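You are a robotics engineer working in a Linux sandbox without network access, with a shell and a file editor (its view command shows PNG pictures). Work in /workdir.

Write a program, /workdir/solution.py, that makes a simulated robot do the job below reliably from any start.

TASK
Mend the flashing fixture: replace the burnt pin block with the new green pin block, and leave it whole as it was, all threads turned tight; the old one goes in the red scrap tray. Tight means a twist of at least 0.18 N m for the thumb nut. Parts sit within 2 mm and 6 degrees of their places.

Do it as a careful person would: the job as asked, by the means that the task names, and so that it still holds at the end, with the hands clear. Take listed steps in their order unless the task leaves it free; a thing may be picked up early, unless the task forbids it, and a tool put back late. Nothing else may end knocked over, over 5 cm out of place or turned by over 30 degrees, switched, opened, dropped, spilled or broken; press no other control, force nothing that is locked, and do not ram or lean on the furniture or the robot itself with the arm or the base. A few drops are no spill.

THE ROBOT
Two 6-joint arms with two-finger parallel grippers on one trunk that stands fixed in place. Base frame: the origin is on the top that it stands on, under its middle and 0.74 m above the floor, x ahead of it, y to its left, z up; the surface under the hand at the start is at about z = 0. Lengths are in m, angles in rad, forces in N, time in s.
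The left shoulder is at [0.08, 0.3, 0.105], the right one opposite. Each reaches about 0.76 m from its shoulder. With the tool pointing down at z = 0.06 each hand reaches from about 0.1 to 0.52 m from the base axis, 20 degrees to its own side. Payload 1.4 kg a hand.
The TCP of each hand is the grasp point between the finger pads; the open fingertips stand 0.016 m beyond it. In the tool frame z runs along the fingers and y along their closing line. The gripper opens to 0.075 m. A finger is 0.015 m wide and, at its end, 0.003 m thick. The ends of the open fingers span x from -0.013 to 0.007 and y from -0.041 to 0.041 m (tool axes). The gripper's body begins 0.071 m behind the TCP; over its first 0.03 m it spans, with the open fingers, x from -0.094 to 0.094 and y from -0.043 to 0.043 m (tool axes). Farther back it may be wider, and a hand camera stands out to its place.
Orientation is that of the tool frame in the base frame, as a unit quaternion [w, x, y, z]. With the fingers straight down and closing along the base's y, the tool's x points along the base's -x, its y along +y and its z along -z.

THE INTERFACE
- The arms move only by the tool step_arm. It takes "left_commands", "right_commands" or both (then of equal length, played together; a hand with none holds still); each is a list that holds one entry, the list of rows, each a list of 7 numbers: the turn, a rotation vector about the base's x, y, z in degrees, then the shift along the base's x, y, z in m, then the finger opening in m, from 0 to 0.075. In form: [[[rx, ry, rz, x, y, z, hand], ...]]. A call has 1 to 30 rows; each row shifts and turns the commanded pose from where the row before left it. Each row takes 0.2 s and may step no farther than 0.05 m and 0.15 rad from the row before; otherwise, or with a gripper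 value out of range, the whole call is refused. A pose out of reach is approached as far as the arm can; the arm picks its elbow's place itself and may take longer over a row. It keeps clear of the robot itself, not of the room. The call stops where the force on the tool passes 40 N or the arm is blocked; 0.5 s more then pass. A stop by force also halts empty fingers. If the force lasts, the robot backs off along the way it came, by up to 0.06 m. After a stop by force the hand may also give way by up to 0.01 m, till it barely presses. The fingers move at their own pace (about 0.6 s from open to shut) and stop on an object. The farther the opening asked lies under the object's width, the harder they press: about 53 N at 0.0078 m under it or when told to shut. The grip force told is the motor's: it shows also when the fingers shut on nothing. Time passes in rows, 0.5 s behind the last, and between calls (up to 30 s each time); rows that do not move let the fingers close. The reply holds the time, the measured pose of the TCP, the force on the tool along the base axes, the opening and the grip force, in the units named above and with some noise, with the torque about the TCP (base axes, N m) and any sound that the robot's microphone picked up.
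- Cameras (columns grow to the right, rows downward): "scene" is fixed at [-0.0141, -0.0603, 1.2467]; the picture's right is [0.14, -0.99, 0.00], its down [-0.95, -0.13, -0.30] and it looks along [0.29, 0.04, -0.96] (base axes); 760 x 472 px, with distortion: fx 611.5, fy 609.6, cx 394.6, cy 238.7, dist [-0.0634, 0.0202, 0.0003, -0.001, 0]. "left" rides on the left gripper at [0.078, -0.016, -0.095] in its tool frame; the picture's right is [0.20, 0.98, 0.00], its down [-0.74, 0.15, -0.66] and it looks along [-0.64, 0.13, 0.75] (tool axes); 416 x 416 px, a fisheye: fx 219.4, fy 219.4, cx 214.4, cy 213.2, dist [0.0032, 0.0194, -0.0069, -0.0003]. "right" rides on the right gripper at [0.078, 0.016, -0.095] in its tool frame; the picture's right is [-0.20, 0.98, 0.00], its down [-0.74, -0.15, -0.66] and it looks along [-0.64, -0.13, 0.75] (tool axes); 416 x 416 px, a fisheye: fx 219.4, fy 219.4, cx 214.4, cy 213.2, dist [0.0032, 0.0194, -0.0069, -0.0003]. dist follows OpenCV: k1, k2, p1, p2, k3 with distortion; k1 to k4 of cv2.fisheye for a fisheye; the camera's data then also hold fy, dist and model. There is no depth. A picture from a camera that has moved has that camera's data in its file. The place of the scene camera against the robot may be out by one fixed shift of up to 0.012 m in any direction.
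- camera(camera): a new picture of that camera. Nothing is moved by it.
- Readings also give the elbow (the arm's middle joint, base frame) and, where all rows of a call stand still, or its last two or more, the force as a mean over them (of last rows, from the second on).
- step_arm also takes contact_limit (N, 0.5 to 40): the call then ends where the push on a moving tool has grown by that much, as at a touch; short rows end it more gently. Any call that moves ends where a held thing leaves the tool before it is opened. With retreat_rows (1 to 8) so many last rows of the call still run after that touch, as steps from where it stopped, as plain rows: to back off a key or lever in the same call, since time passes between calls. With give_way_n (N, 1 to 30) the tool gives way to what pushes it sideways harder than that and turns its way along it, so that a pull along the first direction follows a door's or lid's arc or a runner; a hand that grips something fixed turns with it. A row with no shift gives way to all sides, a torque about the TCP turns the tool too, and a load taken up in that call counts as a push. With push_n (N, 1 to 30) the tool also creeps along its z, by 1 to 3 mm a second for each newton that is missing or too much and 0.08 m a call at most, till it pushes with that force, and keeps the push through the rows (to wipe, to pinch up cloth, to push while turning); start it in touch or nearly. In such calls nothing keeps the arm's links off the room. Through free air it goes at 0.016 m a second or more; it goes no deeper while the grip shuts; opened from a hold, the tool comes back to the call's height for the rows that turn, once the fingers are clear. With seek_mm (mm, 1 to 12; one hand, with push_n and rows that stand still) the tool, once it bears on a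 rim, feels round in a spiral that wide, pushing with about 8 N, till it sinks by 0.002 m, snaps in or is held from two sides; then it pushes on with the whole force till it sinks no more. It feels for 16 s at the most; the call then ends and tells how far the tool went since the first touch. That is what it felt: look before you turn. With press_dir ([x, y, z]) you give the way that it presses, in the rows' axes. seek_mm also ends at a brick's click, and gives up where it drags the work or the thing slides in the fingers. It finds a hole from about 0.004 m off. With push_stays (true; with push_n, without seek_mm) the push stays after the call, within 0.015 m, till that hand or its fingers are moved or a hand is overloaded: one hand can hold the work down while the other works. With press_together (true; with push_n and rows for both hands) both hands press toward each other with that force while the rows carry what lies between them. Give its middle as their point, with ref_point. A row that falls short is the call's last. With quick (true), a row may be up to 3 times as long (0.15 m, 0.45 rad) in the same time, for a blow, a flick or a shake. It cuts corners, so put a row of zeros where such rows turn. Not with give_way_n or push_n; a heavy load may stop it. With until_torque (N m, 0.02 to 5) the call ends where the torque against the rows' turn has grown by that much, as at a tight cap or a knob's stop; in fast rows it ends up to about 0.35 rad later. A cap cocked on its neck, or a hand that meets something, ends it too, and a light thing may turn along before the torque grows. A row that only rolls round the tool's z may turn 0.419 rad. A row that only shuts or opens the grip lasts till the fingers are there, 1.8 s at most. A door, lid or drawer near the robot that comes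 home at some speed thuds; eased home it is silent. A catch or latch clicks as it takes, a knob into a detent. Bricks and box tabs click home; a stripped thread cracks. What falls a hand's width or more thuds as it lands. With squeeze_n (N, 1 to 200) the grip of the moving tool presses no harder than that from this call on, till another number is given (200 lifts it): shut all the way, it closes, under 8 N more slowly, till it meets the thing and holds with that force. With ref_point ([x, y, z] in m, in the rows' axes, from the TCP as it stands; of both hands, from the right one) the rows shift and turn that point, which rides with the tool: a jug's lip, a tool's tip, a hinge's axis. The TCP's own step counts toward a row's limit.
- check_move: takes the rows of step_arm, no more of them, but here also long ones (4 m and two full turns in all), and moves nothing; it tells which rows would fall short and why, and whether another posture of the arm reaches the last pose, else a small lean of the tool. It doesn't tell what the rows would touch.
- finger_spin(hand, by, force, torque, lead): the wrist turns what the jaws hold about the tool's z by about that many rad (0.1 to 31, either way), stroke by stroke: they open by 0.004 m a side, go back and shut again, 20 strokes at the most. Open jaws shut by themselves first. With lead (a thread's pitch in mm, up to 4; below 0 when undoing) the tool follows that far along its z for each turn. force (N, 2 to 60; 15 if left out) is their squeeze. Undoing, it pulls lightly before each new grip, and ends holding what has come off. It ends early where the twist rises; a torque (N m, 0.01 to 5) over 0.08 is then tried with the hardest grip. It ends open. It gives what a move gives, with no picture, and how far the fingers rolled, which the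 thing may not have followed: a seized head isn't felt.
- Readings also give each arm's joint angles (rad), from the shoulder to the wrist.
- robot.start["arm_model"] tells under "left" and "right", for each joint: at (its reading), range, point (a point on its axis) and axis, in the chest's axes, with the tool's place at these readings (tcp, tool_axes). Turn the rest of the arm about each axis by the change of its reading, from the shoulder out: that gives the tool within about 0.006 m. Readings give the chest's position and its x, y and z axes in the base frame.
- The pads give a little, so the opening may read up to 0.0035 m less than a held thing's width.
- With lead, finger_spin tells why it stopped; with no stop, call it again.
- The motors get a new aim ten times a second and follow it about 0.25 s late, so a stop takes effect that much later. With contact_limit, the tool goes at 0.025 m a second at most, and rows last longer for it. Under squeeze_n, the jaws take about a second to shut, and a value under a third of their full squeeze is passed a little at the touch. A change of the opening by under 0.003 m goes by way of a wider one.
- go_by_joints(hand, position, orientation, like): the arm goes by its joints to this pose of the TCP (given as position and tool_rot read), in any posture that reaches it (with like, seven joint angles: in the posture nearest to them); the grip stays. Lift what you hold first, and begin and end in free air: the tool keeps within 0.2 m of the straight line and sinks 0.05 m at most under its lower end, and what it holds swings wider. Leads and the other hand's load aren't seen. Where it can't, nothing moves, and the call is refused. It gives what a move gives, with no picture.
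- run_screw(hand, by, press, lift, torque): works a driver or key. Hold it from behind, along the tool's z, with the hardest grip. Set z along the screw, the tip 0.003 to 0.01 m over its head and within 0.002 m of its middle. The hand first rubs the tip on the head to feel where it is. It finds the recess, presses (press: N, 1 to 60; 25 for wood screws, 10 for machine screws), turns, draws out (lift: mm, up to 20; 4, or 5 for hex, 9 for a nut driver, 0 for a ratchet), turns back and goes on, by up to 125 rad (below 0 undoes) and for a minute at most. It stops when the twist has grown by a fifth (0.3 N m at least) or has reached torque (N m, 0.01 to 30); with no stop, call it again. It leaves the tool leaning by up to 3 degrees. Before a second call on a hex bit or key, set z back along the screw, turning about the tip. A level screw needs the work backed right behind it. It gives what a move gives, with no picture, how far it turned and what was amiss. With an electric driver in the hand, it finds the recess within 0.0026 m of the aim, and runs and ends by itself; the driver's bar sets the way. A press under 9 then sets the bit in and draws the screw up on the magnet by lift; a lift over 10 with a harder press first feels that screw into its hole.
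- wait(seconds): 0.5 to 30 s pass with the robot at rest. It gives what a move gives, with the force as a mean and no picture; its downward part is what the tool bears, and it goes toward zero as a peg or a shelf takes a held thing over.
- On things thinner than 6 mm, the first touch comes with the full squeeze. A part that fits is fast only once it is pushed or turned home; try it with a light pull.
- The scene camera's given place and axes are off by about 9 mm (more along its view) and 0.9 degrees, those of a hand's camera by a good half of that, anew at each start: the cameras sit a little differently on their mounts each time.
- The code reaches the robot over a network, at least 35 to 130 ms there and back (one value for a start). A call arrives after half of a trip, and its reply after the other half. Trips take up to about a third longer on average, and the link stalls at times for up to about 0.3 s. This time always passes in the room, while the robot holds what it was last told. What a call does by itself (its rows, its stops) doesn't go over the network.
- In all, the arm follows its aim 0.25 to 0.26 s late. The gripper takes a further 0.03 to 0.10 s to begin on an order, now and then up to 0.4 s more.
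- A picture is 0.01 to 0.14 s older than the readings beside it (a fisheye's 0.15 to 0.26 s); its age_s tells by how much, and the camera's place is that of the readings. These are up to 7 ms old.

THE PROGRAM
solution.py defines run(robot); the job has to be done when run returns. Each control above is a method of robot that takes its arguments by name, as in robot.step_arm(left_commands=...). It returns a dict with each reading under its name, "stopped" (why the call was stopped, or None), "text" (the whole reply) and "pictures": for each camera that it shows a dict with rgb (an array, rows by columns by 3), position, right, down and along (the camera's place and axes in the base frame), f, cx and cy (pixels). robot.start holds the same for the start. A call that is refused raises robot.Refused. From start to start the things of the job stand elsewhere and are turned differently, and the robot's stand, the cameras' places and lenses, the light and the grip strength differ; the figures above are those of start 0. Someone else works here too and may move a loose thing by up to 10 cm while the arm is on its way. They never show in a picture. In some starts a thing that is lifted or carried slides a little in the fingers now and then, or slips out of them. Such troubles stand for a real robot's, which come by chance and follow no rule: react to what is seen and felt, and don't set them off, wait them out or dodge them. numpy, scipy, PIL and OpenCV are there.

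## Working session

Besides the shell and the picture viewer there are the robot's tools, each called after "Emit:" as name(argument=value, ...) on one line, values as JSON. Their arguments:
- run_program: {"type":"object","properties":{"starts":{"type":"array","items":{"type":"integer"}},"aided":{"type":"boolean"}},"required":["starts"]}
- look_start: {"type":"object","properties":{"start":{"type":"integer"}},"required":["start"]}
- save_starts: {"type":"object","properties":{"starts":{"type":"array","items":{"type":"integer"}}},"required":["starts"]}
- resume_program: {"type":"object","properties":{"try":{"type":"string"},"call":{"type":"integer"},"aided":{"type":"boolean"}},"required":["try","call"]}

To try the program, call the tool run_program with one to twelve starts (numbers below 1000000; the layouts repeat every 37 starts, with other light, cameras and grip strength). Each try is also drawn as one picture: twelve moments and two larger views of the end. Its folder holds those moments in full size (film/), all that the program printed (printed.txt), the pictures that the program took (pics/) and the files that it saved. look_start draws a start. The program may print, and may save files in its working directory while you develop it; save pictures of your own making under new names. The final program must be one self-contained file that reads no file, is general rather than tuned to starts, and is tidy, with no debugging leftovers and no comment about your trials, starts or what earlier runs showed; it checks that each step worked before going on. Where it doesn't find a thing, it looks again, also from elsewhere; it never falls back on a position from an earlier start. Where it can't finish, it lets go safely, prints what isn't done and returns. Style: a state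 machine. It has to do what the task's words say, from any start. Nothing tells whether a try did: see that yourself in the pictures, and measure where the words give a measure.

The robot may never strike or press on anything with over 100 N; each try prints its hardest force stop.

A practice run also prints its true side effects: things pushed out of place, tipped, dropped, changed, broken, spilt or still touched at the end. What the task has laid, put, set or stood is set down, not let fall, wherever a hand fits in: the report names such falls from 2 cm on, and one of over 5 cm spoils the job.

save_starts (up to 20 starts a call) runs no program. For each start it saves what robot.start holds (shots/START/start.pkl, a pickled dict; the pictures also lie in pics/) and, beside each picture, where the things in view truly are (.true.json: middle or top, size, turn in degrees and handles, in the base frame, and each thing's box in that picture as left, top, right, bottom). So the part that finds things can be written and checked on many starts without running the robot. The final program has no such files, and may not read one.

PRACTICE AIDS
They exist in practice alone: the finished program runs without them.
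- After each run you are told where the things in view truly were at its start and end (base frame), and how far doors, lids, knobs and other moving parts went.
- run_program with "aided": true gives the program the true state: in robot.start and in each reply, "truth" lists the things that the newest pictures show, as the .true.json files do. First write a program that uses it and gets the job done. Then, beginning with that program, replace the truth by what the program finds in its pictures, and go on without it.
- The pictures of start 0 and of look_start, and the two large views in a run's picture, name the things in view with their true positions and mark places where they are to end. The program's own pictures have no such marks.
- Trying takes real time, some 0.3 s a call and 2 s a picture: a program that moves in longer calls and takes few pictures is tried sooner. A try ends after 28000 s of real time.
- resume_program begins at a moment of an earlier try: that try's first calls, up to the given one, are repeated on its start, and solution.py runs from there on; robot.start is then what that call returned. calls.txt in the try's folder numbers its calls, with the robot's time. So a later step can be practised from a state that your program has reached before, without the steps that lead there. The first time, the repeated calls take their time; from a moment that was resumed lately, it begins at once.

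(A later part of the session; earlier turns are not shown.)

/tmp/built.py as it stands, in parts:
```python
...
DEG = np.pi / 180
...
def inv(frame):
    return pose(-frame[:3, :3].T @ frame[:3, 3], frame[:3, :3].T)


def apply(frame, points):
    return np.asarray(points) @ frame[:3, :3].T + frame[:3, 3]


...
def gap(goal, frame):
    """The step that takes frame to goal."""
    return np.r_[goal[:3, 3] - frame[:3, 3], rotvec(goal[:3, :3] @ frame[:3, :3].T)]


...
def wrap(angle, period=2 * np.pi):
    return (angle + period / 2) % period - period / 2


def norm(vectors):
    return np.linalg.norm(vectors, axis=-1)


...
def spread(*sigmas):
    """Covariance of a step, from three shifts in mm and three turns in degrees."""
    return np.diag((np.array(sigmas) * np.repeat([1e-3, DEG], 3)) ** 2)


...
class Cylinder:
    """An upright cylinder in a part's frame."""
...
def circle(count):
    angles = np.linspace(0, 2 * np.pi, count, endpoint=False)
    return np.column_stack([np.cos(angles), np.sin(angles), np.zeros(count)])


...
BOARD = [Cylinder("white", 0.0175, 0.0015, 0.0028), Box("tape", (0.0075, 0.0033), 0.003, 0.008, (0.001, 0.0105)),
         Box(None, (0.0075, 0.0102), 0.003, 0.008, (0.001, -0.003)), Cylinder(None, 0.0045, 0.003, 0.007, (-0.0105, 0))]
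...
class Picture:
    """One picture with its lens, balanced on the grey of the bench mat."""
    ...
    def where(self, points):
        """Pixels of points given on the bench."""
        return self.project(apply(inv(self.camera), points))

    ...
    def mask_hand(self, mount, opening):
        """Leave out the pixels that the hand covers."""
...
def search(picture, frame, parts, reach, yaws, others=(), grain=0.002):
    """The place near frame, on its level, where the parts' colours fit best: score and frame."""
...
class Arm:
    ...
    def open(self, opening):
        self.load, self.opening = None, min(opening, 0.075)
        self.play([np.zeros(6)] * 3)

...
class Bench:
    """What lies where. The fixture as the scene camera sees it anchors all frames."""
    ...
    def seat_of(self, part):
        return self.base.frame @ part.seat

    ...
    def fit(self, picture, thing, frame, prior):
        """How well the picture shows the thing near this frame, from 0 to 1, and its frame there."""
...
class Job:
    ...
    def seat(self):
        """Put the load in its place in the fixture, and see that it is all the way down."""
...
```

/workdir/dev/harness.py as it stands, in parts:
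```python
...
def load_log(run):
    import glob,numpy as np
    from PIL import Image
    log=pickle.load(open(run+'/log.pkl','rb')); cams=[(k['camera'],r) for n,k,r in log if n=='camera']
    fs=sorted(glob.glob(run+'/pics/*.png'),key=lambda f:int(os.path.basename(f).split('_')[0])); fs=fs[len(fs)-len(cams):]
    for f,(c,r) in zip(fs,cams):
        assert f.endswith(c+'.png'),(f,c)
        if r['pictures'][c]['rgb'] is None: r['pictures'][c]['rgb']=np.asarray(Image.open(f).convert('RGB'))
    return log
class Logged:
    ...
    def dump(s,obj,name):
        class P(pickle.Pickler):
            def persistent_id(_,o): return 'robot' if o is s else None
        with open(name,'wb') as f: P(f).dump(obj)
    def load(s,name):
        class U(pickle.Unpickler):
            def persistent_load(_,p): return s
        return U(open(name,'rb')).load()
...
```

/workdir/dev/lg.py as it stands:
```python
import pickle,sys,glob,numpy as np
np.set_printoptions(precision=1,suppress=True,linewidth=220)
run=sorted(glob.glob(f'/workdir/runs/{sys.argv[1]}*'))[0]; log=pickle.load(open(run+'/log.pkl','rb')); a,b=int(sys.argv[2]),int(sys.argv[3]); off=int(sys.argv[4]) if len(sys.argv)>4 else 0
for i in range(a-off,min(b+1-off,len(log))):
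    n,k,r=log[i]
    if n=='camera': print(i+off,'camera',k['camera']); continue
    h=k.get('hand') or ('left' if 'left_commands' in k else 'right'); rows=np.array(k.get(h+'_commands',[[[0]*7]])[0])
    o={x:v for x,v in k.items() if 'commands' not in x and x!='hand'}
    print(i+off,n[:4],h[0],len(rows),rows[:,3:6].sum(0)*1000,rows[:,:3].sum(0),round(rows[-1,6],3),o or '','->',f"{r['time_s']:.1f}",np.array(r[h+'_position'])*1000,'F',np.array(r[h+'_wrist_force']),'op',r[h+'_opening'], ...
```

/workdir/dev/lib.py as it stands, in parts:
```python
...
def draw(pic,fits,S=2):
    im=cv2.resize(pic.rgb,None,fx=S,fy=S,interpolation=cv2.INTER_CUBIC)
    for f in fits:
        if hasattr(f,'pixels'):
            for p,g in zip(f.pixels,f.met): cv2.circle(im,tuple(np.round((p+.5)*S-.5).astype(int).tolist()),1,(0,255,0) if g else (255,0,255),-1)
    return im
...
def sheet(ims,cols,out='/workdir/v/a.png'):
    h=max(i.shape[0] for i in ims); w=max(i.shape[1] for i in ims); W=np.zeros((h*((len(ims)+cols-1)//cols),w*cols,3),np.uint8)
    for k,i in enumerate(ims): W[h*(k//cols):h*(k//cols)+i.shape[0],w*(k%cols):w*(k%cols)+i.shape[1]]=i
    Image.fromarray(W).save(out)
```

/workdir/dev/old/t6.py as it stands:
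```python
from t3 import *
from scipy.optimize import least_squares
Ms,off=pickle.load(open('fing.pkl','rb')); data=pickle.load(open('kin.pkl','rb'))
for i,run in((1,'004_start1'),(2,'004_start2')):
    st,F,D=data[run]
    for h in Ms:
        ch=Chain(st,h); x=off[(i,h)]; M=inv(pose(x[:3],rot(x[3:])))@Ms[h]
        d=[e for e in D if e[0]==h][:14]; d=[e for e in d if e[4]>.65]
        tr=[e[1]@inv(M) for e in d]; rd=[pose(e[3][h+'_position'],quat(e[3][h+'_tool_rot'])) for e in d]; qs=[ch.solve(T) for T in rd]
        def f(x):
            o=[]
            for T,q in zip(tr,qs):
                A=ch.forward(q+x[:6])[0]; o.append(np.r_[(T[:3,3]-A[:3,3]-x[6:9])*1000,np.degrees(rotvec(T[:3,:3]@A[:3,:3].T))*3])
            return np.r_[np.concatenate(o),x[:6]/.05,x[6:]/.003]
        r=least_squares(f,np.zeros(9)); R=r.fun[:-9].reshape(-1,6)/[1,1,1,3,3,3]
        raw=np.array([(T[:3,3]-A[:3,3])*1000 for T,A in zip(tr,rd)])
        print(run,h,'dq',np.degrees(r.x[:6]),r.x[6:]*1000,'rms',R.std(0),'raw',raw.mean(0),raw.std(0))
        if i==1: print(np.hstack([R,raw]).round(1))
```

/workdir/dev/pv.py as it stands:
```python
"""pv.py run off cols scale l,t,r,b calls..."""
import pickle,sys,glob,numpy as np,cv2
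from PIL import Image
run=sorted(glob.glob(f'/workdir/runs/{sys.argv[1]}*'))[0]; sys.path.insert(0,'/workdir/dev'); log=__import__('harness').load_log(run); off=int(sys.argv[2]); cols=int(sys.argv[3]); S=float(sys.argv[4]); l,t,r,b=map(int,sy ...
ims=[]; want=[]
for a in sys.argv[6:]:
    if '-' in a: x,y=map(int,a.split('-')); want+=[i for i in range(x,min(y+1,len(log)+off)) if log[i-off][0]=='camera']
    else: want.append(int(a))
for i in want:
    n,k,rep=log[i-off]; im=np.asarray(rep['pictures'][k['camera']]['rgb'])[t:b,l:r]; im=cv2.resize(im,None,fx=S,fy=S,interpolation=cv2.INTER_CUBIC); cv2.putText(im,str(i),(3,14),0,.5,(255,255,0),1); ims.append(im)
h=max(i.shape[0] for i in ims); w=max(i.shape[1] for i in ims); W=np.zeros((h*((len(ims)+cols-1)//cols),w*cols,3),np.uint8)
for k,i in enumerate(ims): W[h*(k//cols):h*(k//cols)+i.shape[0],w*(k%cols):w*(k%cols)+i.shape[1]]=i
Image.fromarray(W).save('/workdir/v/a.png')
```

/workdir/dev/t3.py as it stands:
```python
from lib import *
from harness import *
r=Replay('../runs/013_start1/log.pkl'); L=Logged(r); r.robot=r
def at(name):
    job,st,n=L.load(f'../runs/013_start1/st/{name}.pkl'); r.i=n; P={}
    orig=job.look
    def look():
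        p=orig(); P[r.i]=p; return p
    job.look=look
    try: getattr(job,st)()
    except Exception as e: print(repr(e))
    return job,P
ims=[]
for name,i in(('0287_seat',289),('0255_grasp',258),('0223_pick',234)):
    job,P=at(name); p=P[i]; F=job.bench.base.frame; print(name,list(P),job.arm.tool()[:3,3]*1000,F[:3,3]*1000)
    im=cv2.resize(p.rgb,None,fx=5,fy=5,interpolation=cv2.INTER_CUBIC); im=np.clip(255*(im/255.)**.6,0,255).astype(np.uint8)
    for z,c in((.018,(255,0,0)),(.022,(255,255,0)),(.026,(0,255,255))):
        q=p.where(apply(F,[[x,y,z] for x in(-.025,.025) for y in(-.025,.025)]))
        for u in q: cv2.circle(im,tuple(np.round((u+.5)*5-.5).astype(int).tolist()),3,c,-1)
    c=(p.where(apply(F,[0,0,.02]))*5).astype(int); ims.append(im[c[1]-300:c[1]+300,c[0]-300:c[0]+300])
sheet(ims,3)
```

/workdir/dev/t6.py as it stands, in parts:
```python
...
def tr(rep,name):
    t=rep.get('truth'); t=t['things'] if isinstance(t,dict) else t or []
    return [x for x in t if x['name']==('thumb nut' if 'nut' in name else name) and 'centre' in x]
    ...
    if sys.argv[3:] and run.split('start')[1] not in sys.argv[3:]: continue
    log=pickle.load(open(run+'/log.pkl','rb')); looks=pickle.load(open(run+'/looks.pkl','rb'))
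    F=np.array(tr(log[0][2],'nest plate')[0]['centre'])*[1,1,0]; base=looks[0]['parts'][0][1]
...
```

View /workdir/v/b.png

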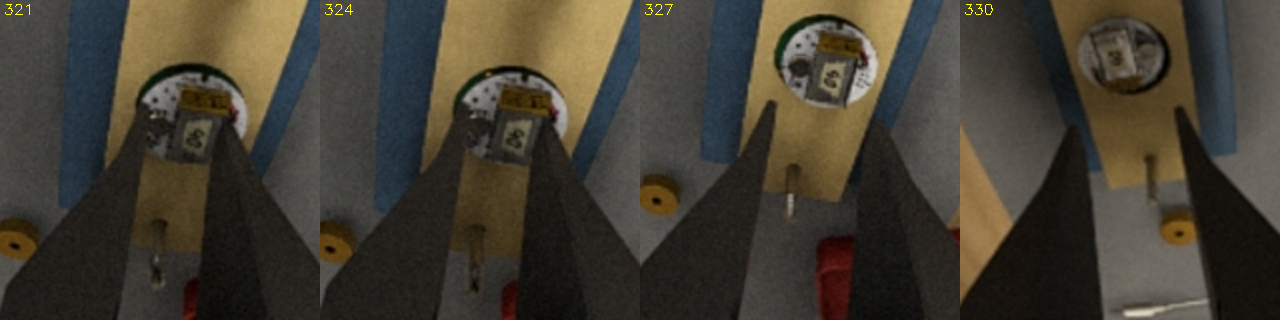

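```bash
cd /workdir/dev && cat > lv.py <<'E'
"""lv.py RUN cols scale l,t,r,b calls... : bearings as fitted in the run"""
from lib import *
from harness import load_log
run=sorted(glob.glob(f'/workdir/runs/{sys.argv[1]}*'))[0]; log=load_log(run); looks=pickle.load(open(run+'/looks.pkl','rb'))
cols=int(sys.argv[2]); S=float(sys.argv[3]); l,t,r,b=[int(int(x)*S) for x in sys.argv[4].split(',')]; want=[]
for a in sys.argv[5:]:
    x=list(map(int,a.split('-'))); want+=range(x[0],x[-1]+1)
ims=[]
for L in looks:
    if L['n'] in want:
        n,k,rep=log[L['n']]; p=Picture(rep['pictures'][k['camera']]); f=type('F',(),dict(pixels=L['pixels'],met=L['met'])) if L['pixels'] is not None else None
        im=draw(p,[f],S)[t:b,l:r].copy(); cv2.putText(im,str(L['n']),(3,14),0,.5,(255,255,0),1); ims.append(im); s=np.sqrt(np.diag(L['doubt']))
        print(L['n'],L['hand'][0],f"q{L['quality']:.2f}/{L['count']}",'step',L['step'][:3]*1000,L['step'][3:]/DEG,'sig',s[:3]*1000,'z',round(L['tool'][2,3]*1000,1))
sheet(ims,cols)
E
grep 'burnt' ../runs/017_start2/printed.txt | cut -c1-80 | head -14; python3 lv.py 017_start1 4 1.2 60,20,360,300 344-361 375-377; cp ../v/a.png ../v/b.png
```

```text
[227] pick r burnt pin block 413s/24s [300.0, -10.0, 27.0] y-90.0 t0
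grasp, burnt pin block: the fingers shut to 0.0498 m
[241] grasp r burnt pin block 416s/4s [300.0, -10.0, 27.0] y-90.0 t0
[243] recover r burnt pin block 419s/4s [300.0, -10.0, 27.0] y-90.0 t0
[245] pick r burnt pin block 429s/15s [300.0, -10.0, 27.0] y-90.0 t0
grasp, burnt pin block: the fingers shut to 0.0498 m
[253] grasp r burnt pin block 432s/5s [300.0, -10.0, 27.0] y-90.0 t0
[255] recover r burnt pin block 435s/5s [300.0, -10.0, 27.0] y-90.0 t0
[257] pick r burnt pin block 446s/21s [300.0, -10.0, 27.0] y-90.0 t0
grasp, burnt pin block: the fingers shut to 0.0498 m
[268] grasp r burnt pin block 450s/4s [300.0, -10.0, 27.0] y-90.0 t0
[270] recover r burnt pin block 452s/4s [300.0, -10.0, 27.0] y-90.0 t0
[272] pick r burnt pin block 462s/22s [300.0, -10.0, 27.0] y-90.0 t0
[281] grasp r burnt pin block 466s/7s [301.0, -9.0, 32.0] y-90.0 t0
346 l q0.98/303 step [-0.14 -0.5   0.5 ] [-0.03 -0.01  0.  ] sig [0.12 0.2  0.17] z 42.2
349 l q0.93/327 step [-0.02 -0.2  -1.03] [-0.09 -0.21 -0.11] sig [0.21 0.3  0.23] z 68.0
351 l q0.91/335 step [-0.52 -0.22 -0.03] [-0.01 -0.21 -0.14] sig [0.3  0.37 0.27] z 88.6
353 l q0.95/324 step [-0.8   0.26  2.41] [-0.   -0.07 -0.07] sig [0.19 0.28 0.21] z 61.3
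359 l q0.96/317 step [ 0.41  0.08 -0.83] [0.11 0.08 0.04] sig [0.14 0.24 0.18] z 47.2
375 l q0.89/329 step [-0.18 -0.35 -0.67] [-0.05 -0.24 -0.13] sig [0.22 0.29 0.23] z 69.8
377 l q0.95/343 step [ 0.1   0.76 -0.91] [-0.08  0.    0.43] sig [0.49 0.37 0.3 ] z 89.4
```

View /workdir/v/b.png

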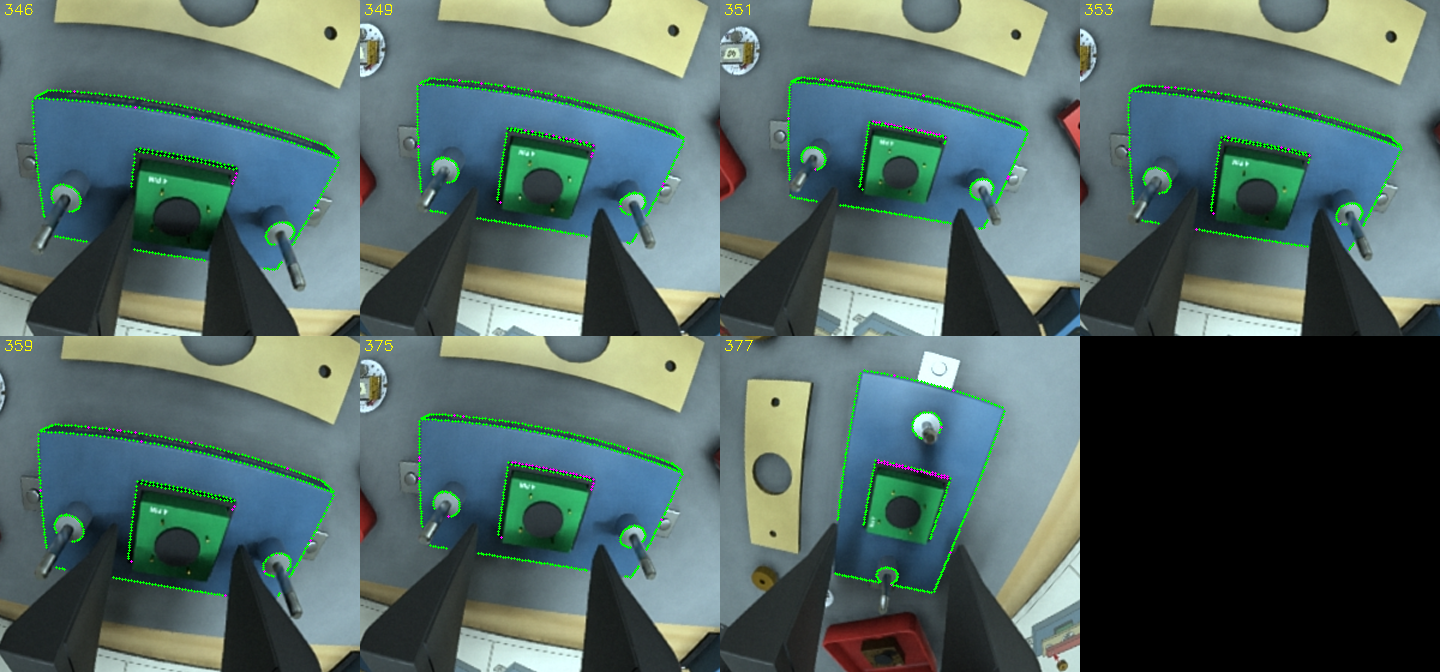

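```bash
cd /workdir/dev && python3 lg.py 017_start2 232 243 | cut -c1-150;  python3 lg.py 017_start2 278 283 | cut -c1-150; python3 lv.py 017_start2 4 1.2 60,20,360,300 228-241 281; python3 - <<'E'
from lib import *
looks=pickle.load(open('../runs/017_start2/looks.pkl','rb'))
for L in looks:
    if L['n'] in range(228,285):
        t=inv(L['parts'][0][1])@L['tool']; print(L['n'],L['hand'][0],'tips',[(apply(t,[x,s*(.025),.016])*1000).round(1) for s in(-1,1) for x in(0,)],'axis',t[:3,2])
E
```

```text
232 step r 1 [ 0.8  0.6 -0.8] [-0.3 -0.4 -0.3] 0.062  -> 406.2 [307.3 -24.5  55.4] F [-2.3 -1.9 -0.8] op 0.0615   
233 step r 1 [0.7 0.4 0.3] [ 0.  -0.3 -0.3] 0.062  -> 406.9 [307.9 -24.1  54.8] F [-0.8 -2.3 -0.4] op 0.0615   
234 step r 1 [0.3 0.1 0.7] [ 0.3 -0.  -0.1] 0.062  -> 407.7 [308.7 -23.9  54.3] F [ 1.5  0.7 -0.1] op 0.0615   
235 step r 1 [-0.3 -0.   1.1] [ 0.2  0.1 -0. ] 0.062  -> 408.5 [308.5 -24.1  54.4] F [ 1.4  0.6 -0.5] op 0.0615   
236 step r 3 [ -0.1  -0.1 -12.5] [ 0. -0.  0.] 0.062  -> 409.6 [309.  -24.   45.3] F [-0.3  0.   0. ] op 0.0615   
237 camera right
238 step r 1 [-1.4  1.2 -1.2] [-0.   0.3  0.2] 0.062  -> 410.6 [308.1 -22.7  42.7] F [-1.9 -1.9 -0.7] op 0.0615   
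239 step r 1 [-0.8  0.2  0.6] [0.1 0.  0. ] 0.062  -> 411.4 [306.6 -22.8  41.5] F [ 2.   1.6 -0.7] op 0.0615   
240 step r 1 [0.3 0.3 1.4] [ 0.2 -0.  -0. ] 0.062  -> 412.1 [306.9 -23.3  42. ] F [2.2 1.7 0.3] op 0.0615   
241 step r 1 [0.1 0.7 1.1] [ 0.1 -0.   0. ] 0.062  -> 412.9 [307.5 -22.6  42.7] F [ 0.  -1.3 -0.4] op 0.0615   
242 step r 6 [0. 0. 0.] [0. 0. 0.] 0.0 {'squeeze_n': 40} -> 415.1 [306.9 -21.8  43. ] F [-5.6 -6.8 -1.4] op 0.0498   
243 step r 3 [0. 0. 0.] [0. 0. 0.] 0.062  -> 416.4 [306.9 -21.2  43.4] F [ 1.3  1.8 -0.8] op 0.0618   
278 step r 3 [  0.   -0.  -12.5] [ 0. -0. -0.] 0.062  -> 460.4 [306.2 -22.5  46.2] F [-0.9 -0.3  0.1] op 0.0618   
279 camera right
280 step r 1 [-0.   0.3 -1.9] [-0.1 -0.1 -0.1] 0.062  -> 461.4 [306.5 -22.   44.7] F [-0.4 -0.4  1.4] op 0.0618   
281 step r 1 [-0.2 -0.1 -0.9] [-0.1 -0.1 -0.1] 0.062  -> 462.1 [306.5 -22.1  43. ] F [-0.7 -0.4  0.1] op 0.0618   
282 step r 6 [0. 0. 0.] [0. 0. 0.] 0.0 {'squeeze_n': 40} -> 464.5 [307.  -22.1  43.1] F [2.3 1.3 4.7] op 0.0411   
283 step r 3 [ 0.8 -0.   7.6] [ 0.3  0.1 -0.1] 0.0 {'contact_limit': 14} -> 465.7 [308.2 -21.3  47.9] F [-0.2  0.1 -0.3] op 0.0411   
229 r q0.99/342 step [-0.99  0.68 -0.67] [ 0.33 -0.08 -0.07] sig [0.36 0.44 0.28] z 89.3
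231 r q0.98/322 step [-1.09 -0.17 -0.12] [ 0.05 -0.01  0.28] sig [0.18 0.25 0.22] z 57.0
237 r q0.95/320 step [ 1.24 -1.7  -0.24] [ 0.04  0.   -0.18] sig [0.13 0.19 0.18] z 45.3
229 r tips [array([ -2. , -26. ,  73.1]), array([-2.5, 24. , 73.5])] axis [-0.01  0.01 -1.  ]
231 r tips [array([ -1.2, -25.9,  40.9]), array([-1.6, 24.1, 41.2])] axis [-0.01  0.01 -1.  ]
237 r tips [array([  2. , -26.7,  29.3]), array([ 2.3, 23.3, 29.4])] axis [ 0.01  0.   -1.  ]
247 r tips [array([  1.3, -23.5,  69.7]), array([ 1.5, 26.5, 70. ])] axis [ 0.01  0.01 -1.  ]
249 r tips [array([ -0.5, -25.6,  44.7]), array([-0.4, 24.4, 44.8])] axis [ 0.  0. -1.]
253 r tips [array([  0.4, -24.6,  27.5]), array([ 0.6, 25.4, 27.6])] axis [ 0.  0. -1.]
259 r tips [array([  1.9, -22.9,  67.5]), array([ 2. , 27.1, 67.9])] axis [ 0.    0.01 -1.  ]
261 r tips [array([ -1. , -26.4,  39.5]), array([-0.7, 23.6, 39.4])] axis [-0. -0. -1.]
264 r tips [array([ -0.2, -25.7,  28.8]), array([-0. , 24.3, 28.9])] axis [ 0.  0. -1.]
274 r tips [array([  2.5, -22.8,  69.1]), array([ 2.4, 27.2, 69.2])] axis [ 0.  0. -1.]
276 r tips [array([ -1.3, -26.8,  39.3]), array([-1.4, 23.2, 39. ])] axis [-0.   -0.01 -1.  ]
279 r tips [array([  0.1, -25.4,  30.2]), array([-0.1, 24.6, 30.2])] axis [-0.  0. -1.]
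284 r tips [array([  2.1, -23.3,  31. ]), array([ 2.1, 26.7, 31.4])] axis [ 0.    0.01 -1.  ]
```

View /workdir/v/a.png

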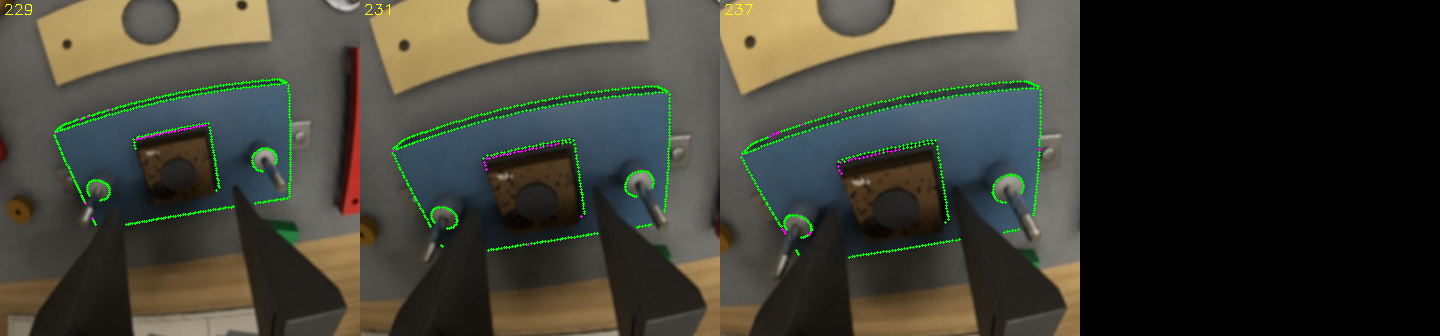

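```bash
cd /workdir && python3 - <<'E'
import re,collections,numpy as np
T=collections.defaultdict(list)
for s in (0,1,2,3,5,6,7,8,9,10,11,12):
    z=None; o=collections.defaultdict(list); phase=0
    for l in open(f'runs/017_start{s}/printed.txt'):
        m=re.search(r'lower True z-expected (\S+)',l)
        if m: z=float(m[1])
        elif l.startswith('[') and z is not None:
            w=l.split(); name=w[5] if 'nut' in l[:45] or 'block' in l[:45] else w[4]
            z+= {'park':4,'discard':4,'seat':2,'pick':2}.get(w[1],0)
            key=w[1]+':'+name+('-mat' if w[1]=='pick' and phase else ''); o[w[2]].append(f'{w[1][:2]}{name[:2]}{z:+.1f}'); T[key].append(z); z=None
            phase|=w[1]=='discard'
    print(s,{k:' '.join(v) for k,v in o.items()})
for k,v in T.items(): print(k,len(v),round(np.mean(v),1),round(np.std(v),1))
E
```

```text
0 {'r': 'panu-0.6 pabr+1.6 pibo+0.3 pabo+3.3 papl+2.9 dibl-0.6 sebl-0.5 pipl+1.7 sepl-1.1 sebr+0.5 senu-0.6', 'l': 'panu+0.6 sebl+0.0 pibo+0.4 sebo-0.3 senu-0.9'}
1 {'r': 'panu+0.8 dibl+0.5', 'l': 'panu+0.9 pabr-0.5 pibo-0.2 pabo+2.6 papl+1.8 sebl+1.2 sebl+0.0 sebl+1.1 sebl+0.2 sebl+0.9 sebl+0.3'}
2 {'r': 'panu-1.2 dibl-1.2 senu+0.2 senu-0.9', 'l': 'panu+2.5 pabr-2.5 pibo-0.7 pabo+0.9 papl+3.4 sebl+0.4 pipl+0.6 sepl-0.6 pibo+0.0 pibo-0.4 sebo-3.0 sebr+0.0'}
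3 {'r': 'panu+0.3 dibl+1.3 senu-0.8', 'l': 'panu+0.0 pabr-0.4 pibo+0.7 pabo+2.5 papl+3.9 sebl+0.5 pipl+1.3 sepl-0.2 pibo+0.8 sebo+0.5 sebr+0.2 senu-0.9'}
5 {'r': 'panu-0.9 dibl-2.1 senu-0.6', 'l': 'panu+2.4 pabr+1.7 pibo-0.2 pabo+0.3 papl+3.4 pabl+0.5 sebl+0.1 pipl+1.7 sepl+0.1 pibo-0.4 pibo-1.1 pibo+0.2 sebo-0.9 sebr+0.0 senu-1.6'}
6 {'r': 'panu+0.5 dibl-0.9', 'l': 'pabr+0.7 pibo+0.1 pabo+1.3 papl+3.3 sebl+0.2 sebl+0.7 sebl+0.7 pipl+0.3 sepl-0.1 pibo-0.1 sebo+0.0 sebr+0.8'}
7 {'r': 'panu-0.4 pabr+1.8 pibo+0.6 pabo+2.3 papl+3.5 dibl-2.3 sebl+1.2 pipl+1.4 sepl+0.6 pibo+1.9 sebo-0.3 sebr+0.5 senu-1.2', 'l': 'panu-0.3 pibo+0.2 sebo+1.8 senu+0.8'}
8 {'r': 'panu+2.5 dibl+0.3 senu+0.2', 'l': 'panu-1.0 pabr+0.4 pibo+0.2 pabo+0.6 papl+4.0 sebl+0.4 pipl+0.9 sepl-0.3 pibo+0.5 sebo-0.4 sebr-0.1 senu-0.6'}
9 {'r': 'panu-0.1 dibl-0.2 senu+0.5', 'l': 'panu+0.8 pabr+0.7 pibo-0.4 pabo+1.1 papl+1.5 sebl-0.2 pipl+0.3 sepl-0.1 pibo-0.4 sebo-2.3 sebr-0.1 senu-1.1'}
10 {'l': 'panu+0.4 panu+1.1 pabr+0.6 pibo-0.2 pabo+0.7 papl+1.2 sebl-0.4 pipl+1.5 sepl-0.6 pibo-0.6 sebo-1.9 pibo+0.9 sebo+0.0 sebr-0.4 senu-1.8 senu-0.8', 'r': 'dibl+0.9'}
11 {'r': 'panu+0.6 dibl-0.2 pibo+0.1 sebo+0.6 senu+0.6', 'l': 'panu-0.2 pabr+1.1 pibo+1.2 pabo+1.2 papl+1.0 sebl-0.4 sebl+1.6 pipl+0.6 sepl-0.3 pibo+2.0 sebo+0.1 sebr-0.1 senu-1.1'}
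12 {'r': 'panu-0.2 dibl+1.1', 'l': 'panu+0.6 pabr-0.5 pibo+1.7 pabo+3.5 papl+3.1 sebl+0.3 pipl+1.6 sepl-0.3 pibo+1.6'}
park:nut 23 0.4 1.0
park:bridge 12 0.4 1.2
pick:board 12 0.3 0.7
park:board 12 1.7 1.0
park:plate 12 2.8 1.0
discard:block 12 -0.3 1.1
seat:block 21 0.4 0.6
pick:plate-mat 11 1.1 0.5
seat:plate 11 -0.3 0.4
pick:board-mat 17 0.3 0.9
seat:board 13 -0.5 1.2
seat:bridge 10 0.1 0.3
seat:nut 18 -0.6 0.7
park:block 1 0.5 0.0
```

```bash
cd /workdir/dev && grep 'grasp . burnt\|pick . green' ../runs/017_start{2,3,8}/printed.txt | cut -c1-70; python3 pv.py 017_start2 0 3 4 140,95,260,215 284 && cp ../v/a.png ../v/b.png; python3 - <<'E'
from lib import *
from harness import load_log
ims=[]
for s in (2,3,8,0):
    run=f'../runs/017_start{s}'; log=load_log(run); looks=pickle.load(open(run+'/looks.pkl','rb'))
    c=[L for L in looks if L['load']=='green pin block' and norm((L['tool'][:2,3]-L['parts'][0][1][:2,3]))<.01][0]
    n,k,rep=log[c['n']]; p=Picture(rep['pictures'][k['camera']]); p.camera=c['camera']; B=c['parts'][0][1]
    mid=p.where(apply(B,[0,0,.02])); S=3; x0,y0=(mid-[65,65]).astype(int)
    im=cv2.resize((255*(p.rgb[y0:y0+110,x0:x0+130]/255.)**.55).astype(np.uint8),None,fx=S,fy=S,interpolation=cv2.INTER_CUBIC)
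    for z,col in((.018,(255,255,0)),(.022,(255,0,0)),(.026,(0,255,255))):
        for sx in(-1,1):
            for sy in(-1,1):
                q=(p.where(apply(B,[sx*.0248,sy*.0248,z]))-[x0,y0]+.5)*S; cv2.circle(im,tuple(q.astype(int).tolist()),1,col,-1)
    ims.append(im)
sheet(ims,4)
E
```

```text
../runs/017_start2/printed.txt:[241] grasp r burnt pin block 416s/4s [
../runs/017_start2/printed.txt:[253] grasp r burnt pin block 432s/5s [
../runs/017_start2/printed.txt:[268] grasp r burnt pin block 450s/4s [
../runs/017_start2/printed.txt:[281] grasp r burnt pin block 466s/7s [
../runs/017_start2/printed.txt:[295] pick l green pin block 494s/12s [
../runs/017_start2/printed.txt:[298] pick l green pin block 512s/30s [
../runs/017_start3/printed.txt:[210] grasp r burnt pin block 397s/7s [
../runs/017_start3/printed.txt:[225] pick l green pin block 432s/20s [
../runs/017_start8/printed.txt:[209] grasp r burnt pin block 387s/8s [
../runs/017_start8/printed.txt:[223] pick l green pin block 420s/21s [
```

View /workdir/v/a.png

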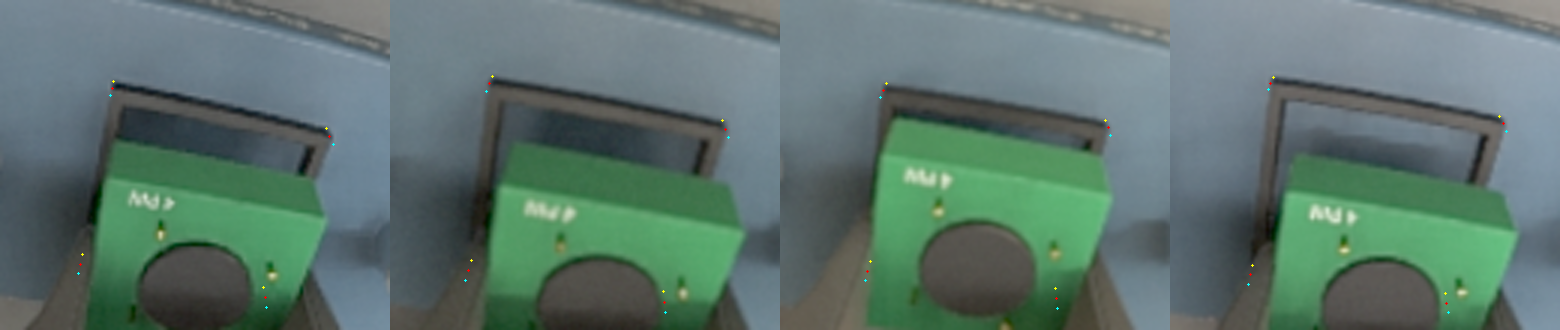

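```bash
cd /workdir/dev && cat > t7.py <<'E'
"""seat checks offline"""
from lib import *
import lib,re
from harness import load_log
from t6 import tr
cases=[]
for run in sorted(glob.glob('../runs/017*')):
    log=load_log(run); looks={L['n']:L for L in pickle.load(open(run+'/looks.pkl','rb'))}
    F=np.array(tr(log[0][2],'nest plate')[0]['centre'])*[1,1,0]
    Ls=[l for l in open(run+'/printed.txt') if l.startswith('[')]
    for a,b in zip(Ls,Ls[1:]):
        w=b.split()
        name=' '.join(w[3:6]) if w[1]!='x' and ('nut' in b[:45] or 'block' in b[:45]) else ' '.join(w[3:5])
        if w[1]=='check' and ' seat ' in a or w[1]=='pick' and 'board' in name:
            n0=int(w[0][1:-1]); ns=[n for n in looks if n>n0][:1 if w[1]=='check' else 3]
            for n in sorted(set(ns)):
                L=looks[n]; _,k,rep=log[n]; t=tr(rep,name)
                if t: cases.append((run[-7:],n,name,w[1],rep['pictures'][k['camera']],L,t,F))
pickle.dump(cases,open('/tmp/cases.pkl','wb')); print(len(cases))
E
python3 t7.py; cat > t8.py <<'E'
from lib import *
import lib,collections
cases=pickle.load(open('/tmp/cases.pkl','rb')); b=Bench(); P={p.name:p for p in(b.new,*b.stack)}
FLAT=spread(2,2,0.2,0.3,0.3,4)
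THIN=[Cylinder("white", 0.0175, 0.0027, 0.0028)]+BOARD[1:]
def test(want,shape,prior,show=False):
    E=[]
    for run,n,name,st,shot,L,t,F in cases:
        if want not in name: continue
        part=P[name]; p=Picture(shot); p.mask_hand(L['mount'],L['opening']); p.camera=L['camera']; b.base.frame=B=L['parts'][0][1]
        t=min(t,key=lambda x:norm(np.array(x['centre'])-F-part.seat[:3,3])); c=np.array(t['centre'])-F
        if norm(c[:2]-part.seat[:2,3])>.01: continue
        old=part.shape; part.shape=shape or old
        b.things=lambda *x:[(s,f) for s,f in list(L['parts'])+list(L['others']) if not(len(s)==len(old) and s[0].hue==old[0].hue and norm(f[:2,3]-b.seat_of(part)[:2,3])<.02)]
        q,f=b.fit(p,part,b.seat_of(part),prior); part.shape=old; g=gap(inv(B)@f,part.seat)
        e=np.r_[(g[:2]+part.seat[:2,3]-c[:2])*1000,g[2]*1000,wrap(g[5]/DEG-90-t['yaw'],360)*(part.period>0),q]; E.append(e)
        if show and t['tilt']>1: print('   perched',run,n,c[:2]*1000,t['tilt'],'got',g[:3]*1000,g[3:]/DEG,round(q,2))
    E=np.array(E); print(want,len(E),'mean',E.mean(0),'sd',E.std(0),'max',np.abs(E).max(0)[:4],'minq',E[:,4].min().round(2))
for w in('green','plate','bridge','nut'):
    for pr in(Bench.TILTED,FLAT): test(w,None,pr)
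test('board',None,FLAT); test('board',THIN,FLAT,1); test('board',THIN,Bench.TILTED,1)
E
python3 t8.py
```

```text
173
green 21 mean [-0.16  0.54  1.61  0.12  0.89] sd [0.84 0.79 1.35 0.25 0.03] max [1.97 1.96 3.94 0.54] minq 0.85
green 21 mean [ 0.22 -0.    0.02  0.07  0.85] sd [0.15 0.42 0.01 0.2  0.07] max [0.51 0.74 0.04 0.4 ] minq 0.72
plate 11 mean [ 0.08  0.2   0.42 -0.04  1.  ] sd [0.35 0.49 0.31 0.11 0.  ] max [0.53 0.87 0.93 0.26] minq 1.0
plate 11 mean [ 0.12  0.17  0.08 -0.03  1.  ] sd [0.35 0.42 0.04 0.11 0.  ] max [0.56 0.72 0.14 0.24] minq 1.0
bridge 10 mean [ 0.24 -0.1  -0.1   0.05  0.99] sd [0.41 0.22 0.47 0.12 0.01] max [1.29 0.49 0.79 0.27] minq 0.99
bridge 10 mean [-0.14 -0.17 -0.03  0.03  0.99] sd [0.5  0.24 0.02 0.12 0.01] max [0.8  0.61 0.06 0.25] minq 0.97
nut 18 mean [-0.11 -0.24 -0.06  0.    0.96] sd [0.4  0.44 0.48 0.   0.02] max [0.75 0.96 0.87 0.  ] minq 0.89
nut 18 mean [-0.2  -0.14 -0.    0.    0.97] sd [0.4  0.39 0.01 0.   0.02] max [0.74 0.79 0.02 0.  ] minq 0.89
board 58 mean [ 0.1  -0.4  -0.   -0.69  0.9 ] sd [0.32 0.49 0.01 0.85 0.05] max [0.92 1.54 0.02 3.1 ] minq 0.67
   perched start10 354 [-2.  0.] 4 got [-2.01 -0.38 -0.  ] [0.01 0.02 1.32] 0.91
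   perched start10 356 [-2.  0.] 4 got [-1.97 -0.29 -0.  ] [0.   0.01 1.66] 0.96
   perched start10 358 [-2.  0.] 4 got [-1.85 -0.57 -0.  ] [0.01 0.01 1.65] 0.84
   perched start10 364 [-2.  0.] 4 got [-1.86 -0.57 -0.  ] [0.   0.01 2.06] 0.78
   perched start10 391 [0. 1.] 3 got [ 0.1  0.7 -0. ] [ 0.01  0.   -0.36] 0.95
   perched start11 388 [3. 3.] 4 got [1.95 2.57 0.02] [ 0.   -0.    0.03] 0.79
   perched start11 391 [3. 3.] 4 got [ 2.37  2.5  -0.  ] [-0.01 -0.01  0.24] 0.95
   perched start11 393 [3. 3.] 4 got [ 2.23  2.17 -0.  ] [-0.   -0.01  0.47] 0.94
   perched start11 399 [3. 3.] 4 got [ 2.03  2.12 -0.01] [-0.   -0.   -0.66] 0.89
   perched start11 421 [0. 2.] 4 got [-0.3   1.62 -0.01] [ 0.01  0.   -1.02] 0.94
   perched _start7 327 [ 3. -2.] 4 got [ 2.8  -1.84  0.01] [-0.    0.   -0.28] 0.8
   perched _start7 330 [ 3. -2.] 4 got [ 3.17 -1.65  0.  ] [-0.   -0.01  0.06] 0.93
   perched _start7 332 [ 3. -2.] 4 got [ 2.77 -1.5  -0.  ] [-0.    0.   -0.28] 0.64
   perched _start7 338 [ 3. -2.] 4 got [ 2.88 -1.42 -0.  ] [-0.  -0.  -0.2] 0.8
   perched _start8 339 [-1.  2.] 3 got [-0.44  0.74 -0.  ] [ 0.01  0.02 -0.19] 0.98
board 58 mean [-0.01 -0.2   0.   -0.85  0.93] sd [0.33 0.3  0.01 0.74 0.06] max [1.05 1.26 0.02 2.68] minq 0.64
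   perched start10 354 [-2.  0.] 4 got [-2.33 -0.06  1.  ] [-0.17  1.96  1.93] 0.94
   perched start10 356 [-2.  0.] 4 got [-2.18 -0.17  0.75] [-1.09  2.2   2.13] 0.94
   perched start10 358 [-2.  0.] 4 got [-2.19 -0.5   0.42] [-0.88  2.29  1.94] 0.97
   perched start10 364 [-2.  0.] 4 got [-2.21 -0.39  0.7 ] [-0.94  2.    3.11] 0.89
   perched start10 391 [0. 1.] 3 got [0.09 0.91 0.11] [ 1.33 -0.   -0.85] 0.95
   perched start11 388 [3. 3.] 4 got [2.14 2.2  1.84] [ 1.87 -2.63  0.61] 0.96
   perched start11 391 [3. 3.] 4 got [2.45 2.81 0.61] [ 0.39 -1.78  0.72] 0.95
   perched start11 393 [3. 3.] 4 got [2.5  2.36 0.04] [ 0.83 -1.57  1.44] 0.98
   perched start11 399 [3. 3.] 4 got [ 2.32  2.02 -0.84] [ 1.32 -0.96 -0.47] 0.98
   perched start11 421 [0. 2.] 4 got [-0.28  1.66 -0.23] [ 1.1  -0.17 -1.62] 0.94
   perched _start7 327 [ 3. -2.] 4 got [ 2.98 -1.46  1.99] [-2.1  -2.66  0.28] 0.96
   perched _start7 330 [ 3. -2.] 4 got [ 3.25 -2.05  0.92] [-0.24 -1.16  0.22] 0.92
   perched _start7 332 [ 3. -2.] 4 got [ 3.14 -2.22  1.11] [-0.85 -2.49 -0.12] 0.86
   perched _start7 338 [ 3. -2.] 4 got [ 3.15 -1.42 -0.24] [-0.69 -1.    0.17] 0.78
   perched _start8 339 [-1.  2.] 3 got [-0.52  1.01  0.3 ] [ 1.01  1.19 -0.04] 0.98
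board 58 mean [-0.01 -0.21  0.17 -0.94  0.95] sd [0.29 0.3  0.48 0.64 0.04] max [0.86 0.99 1.99 2.47] minq 0.78
```

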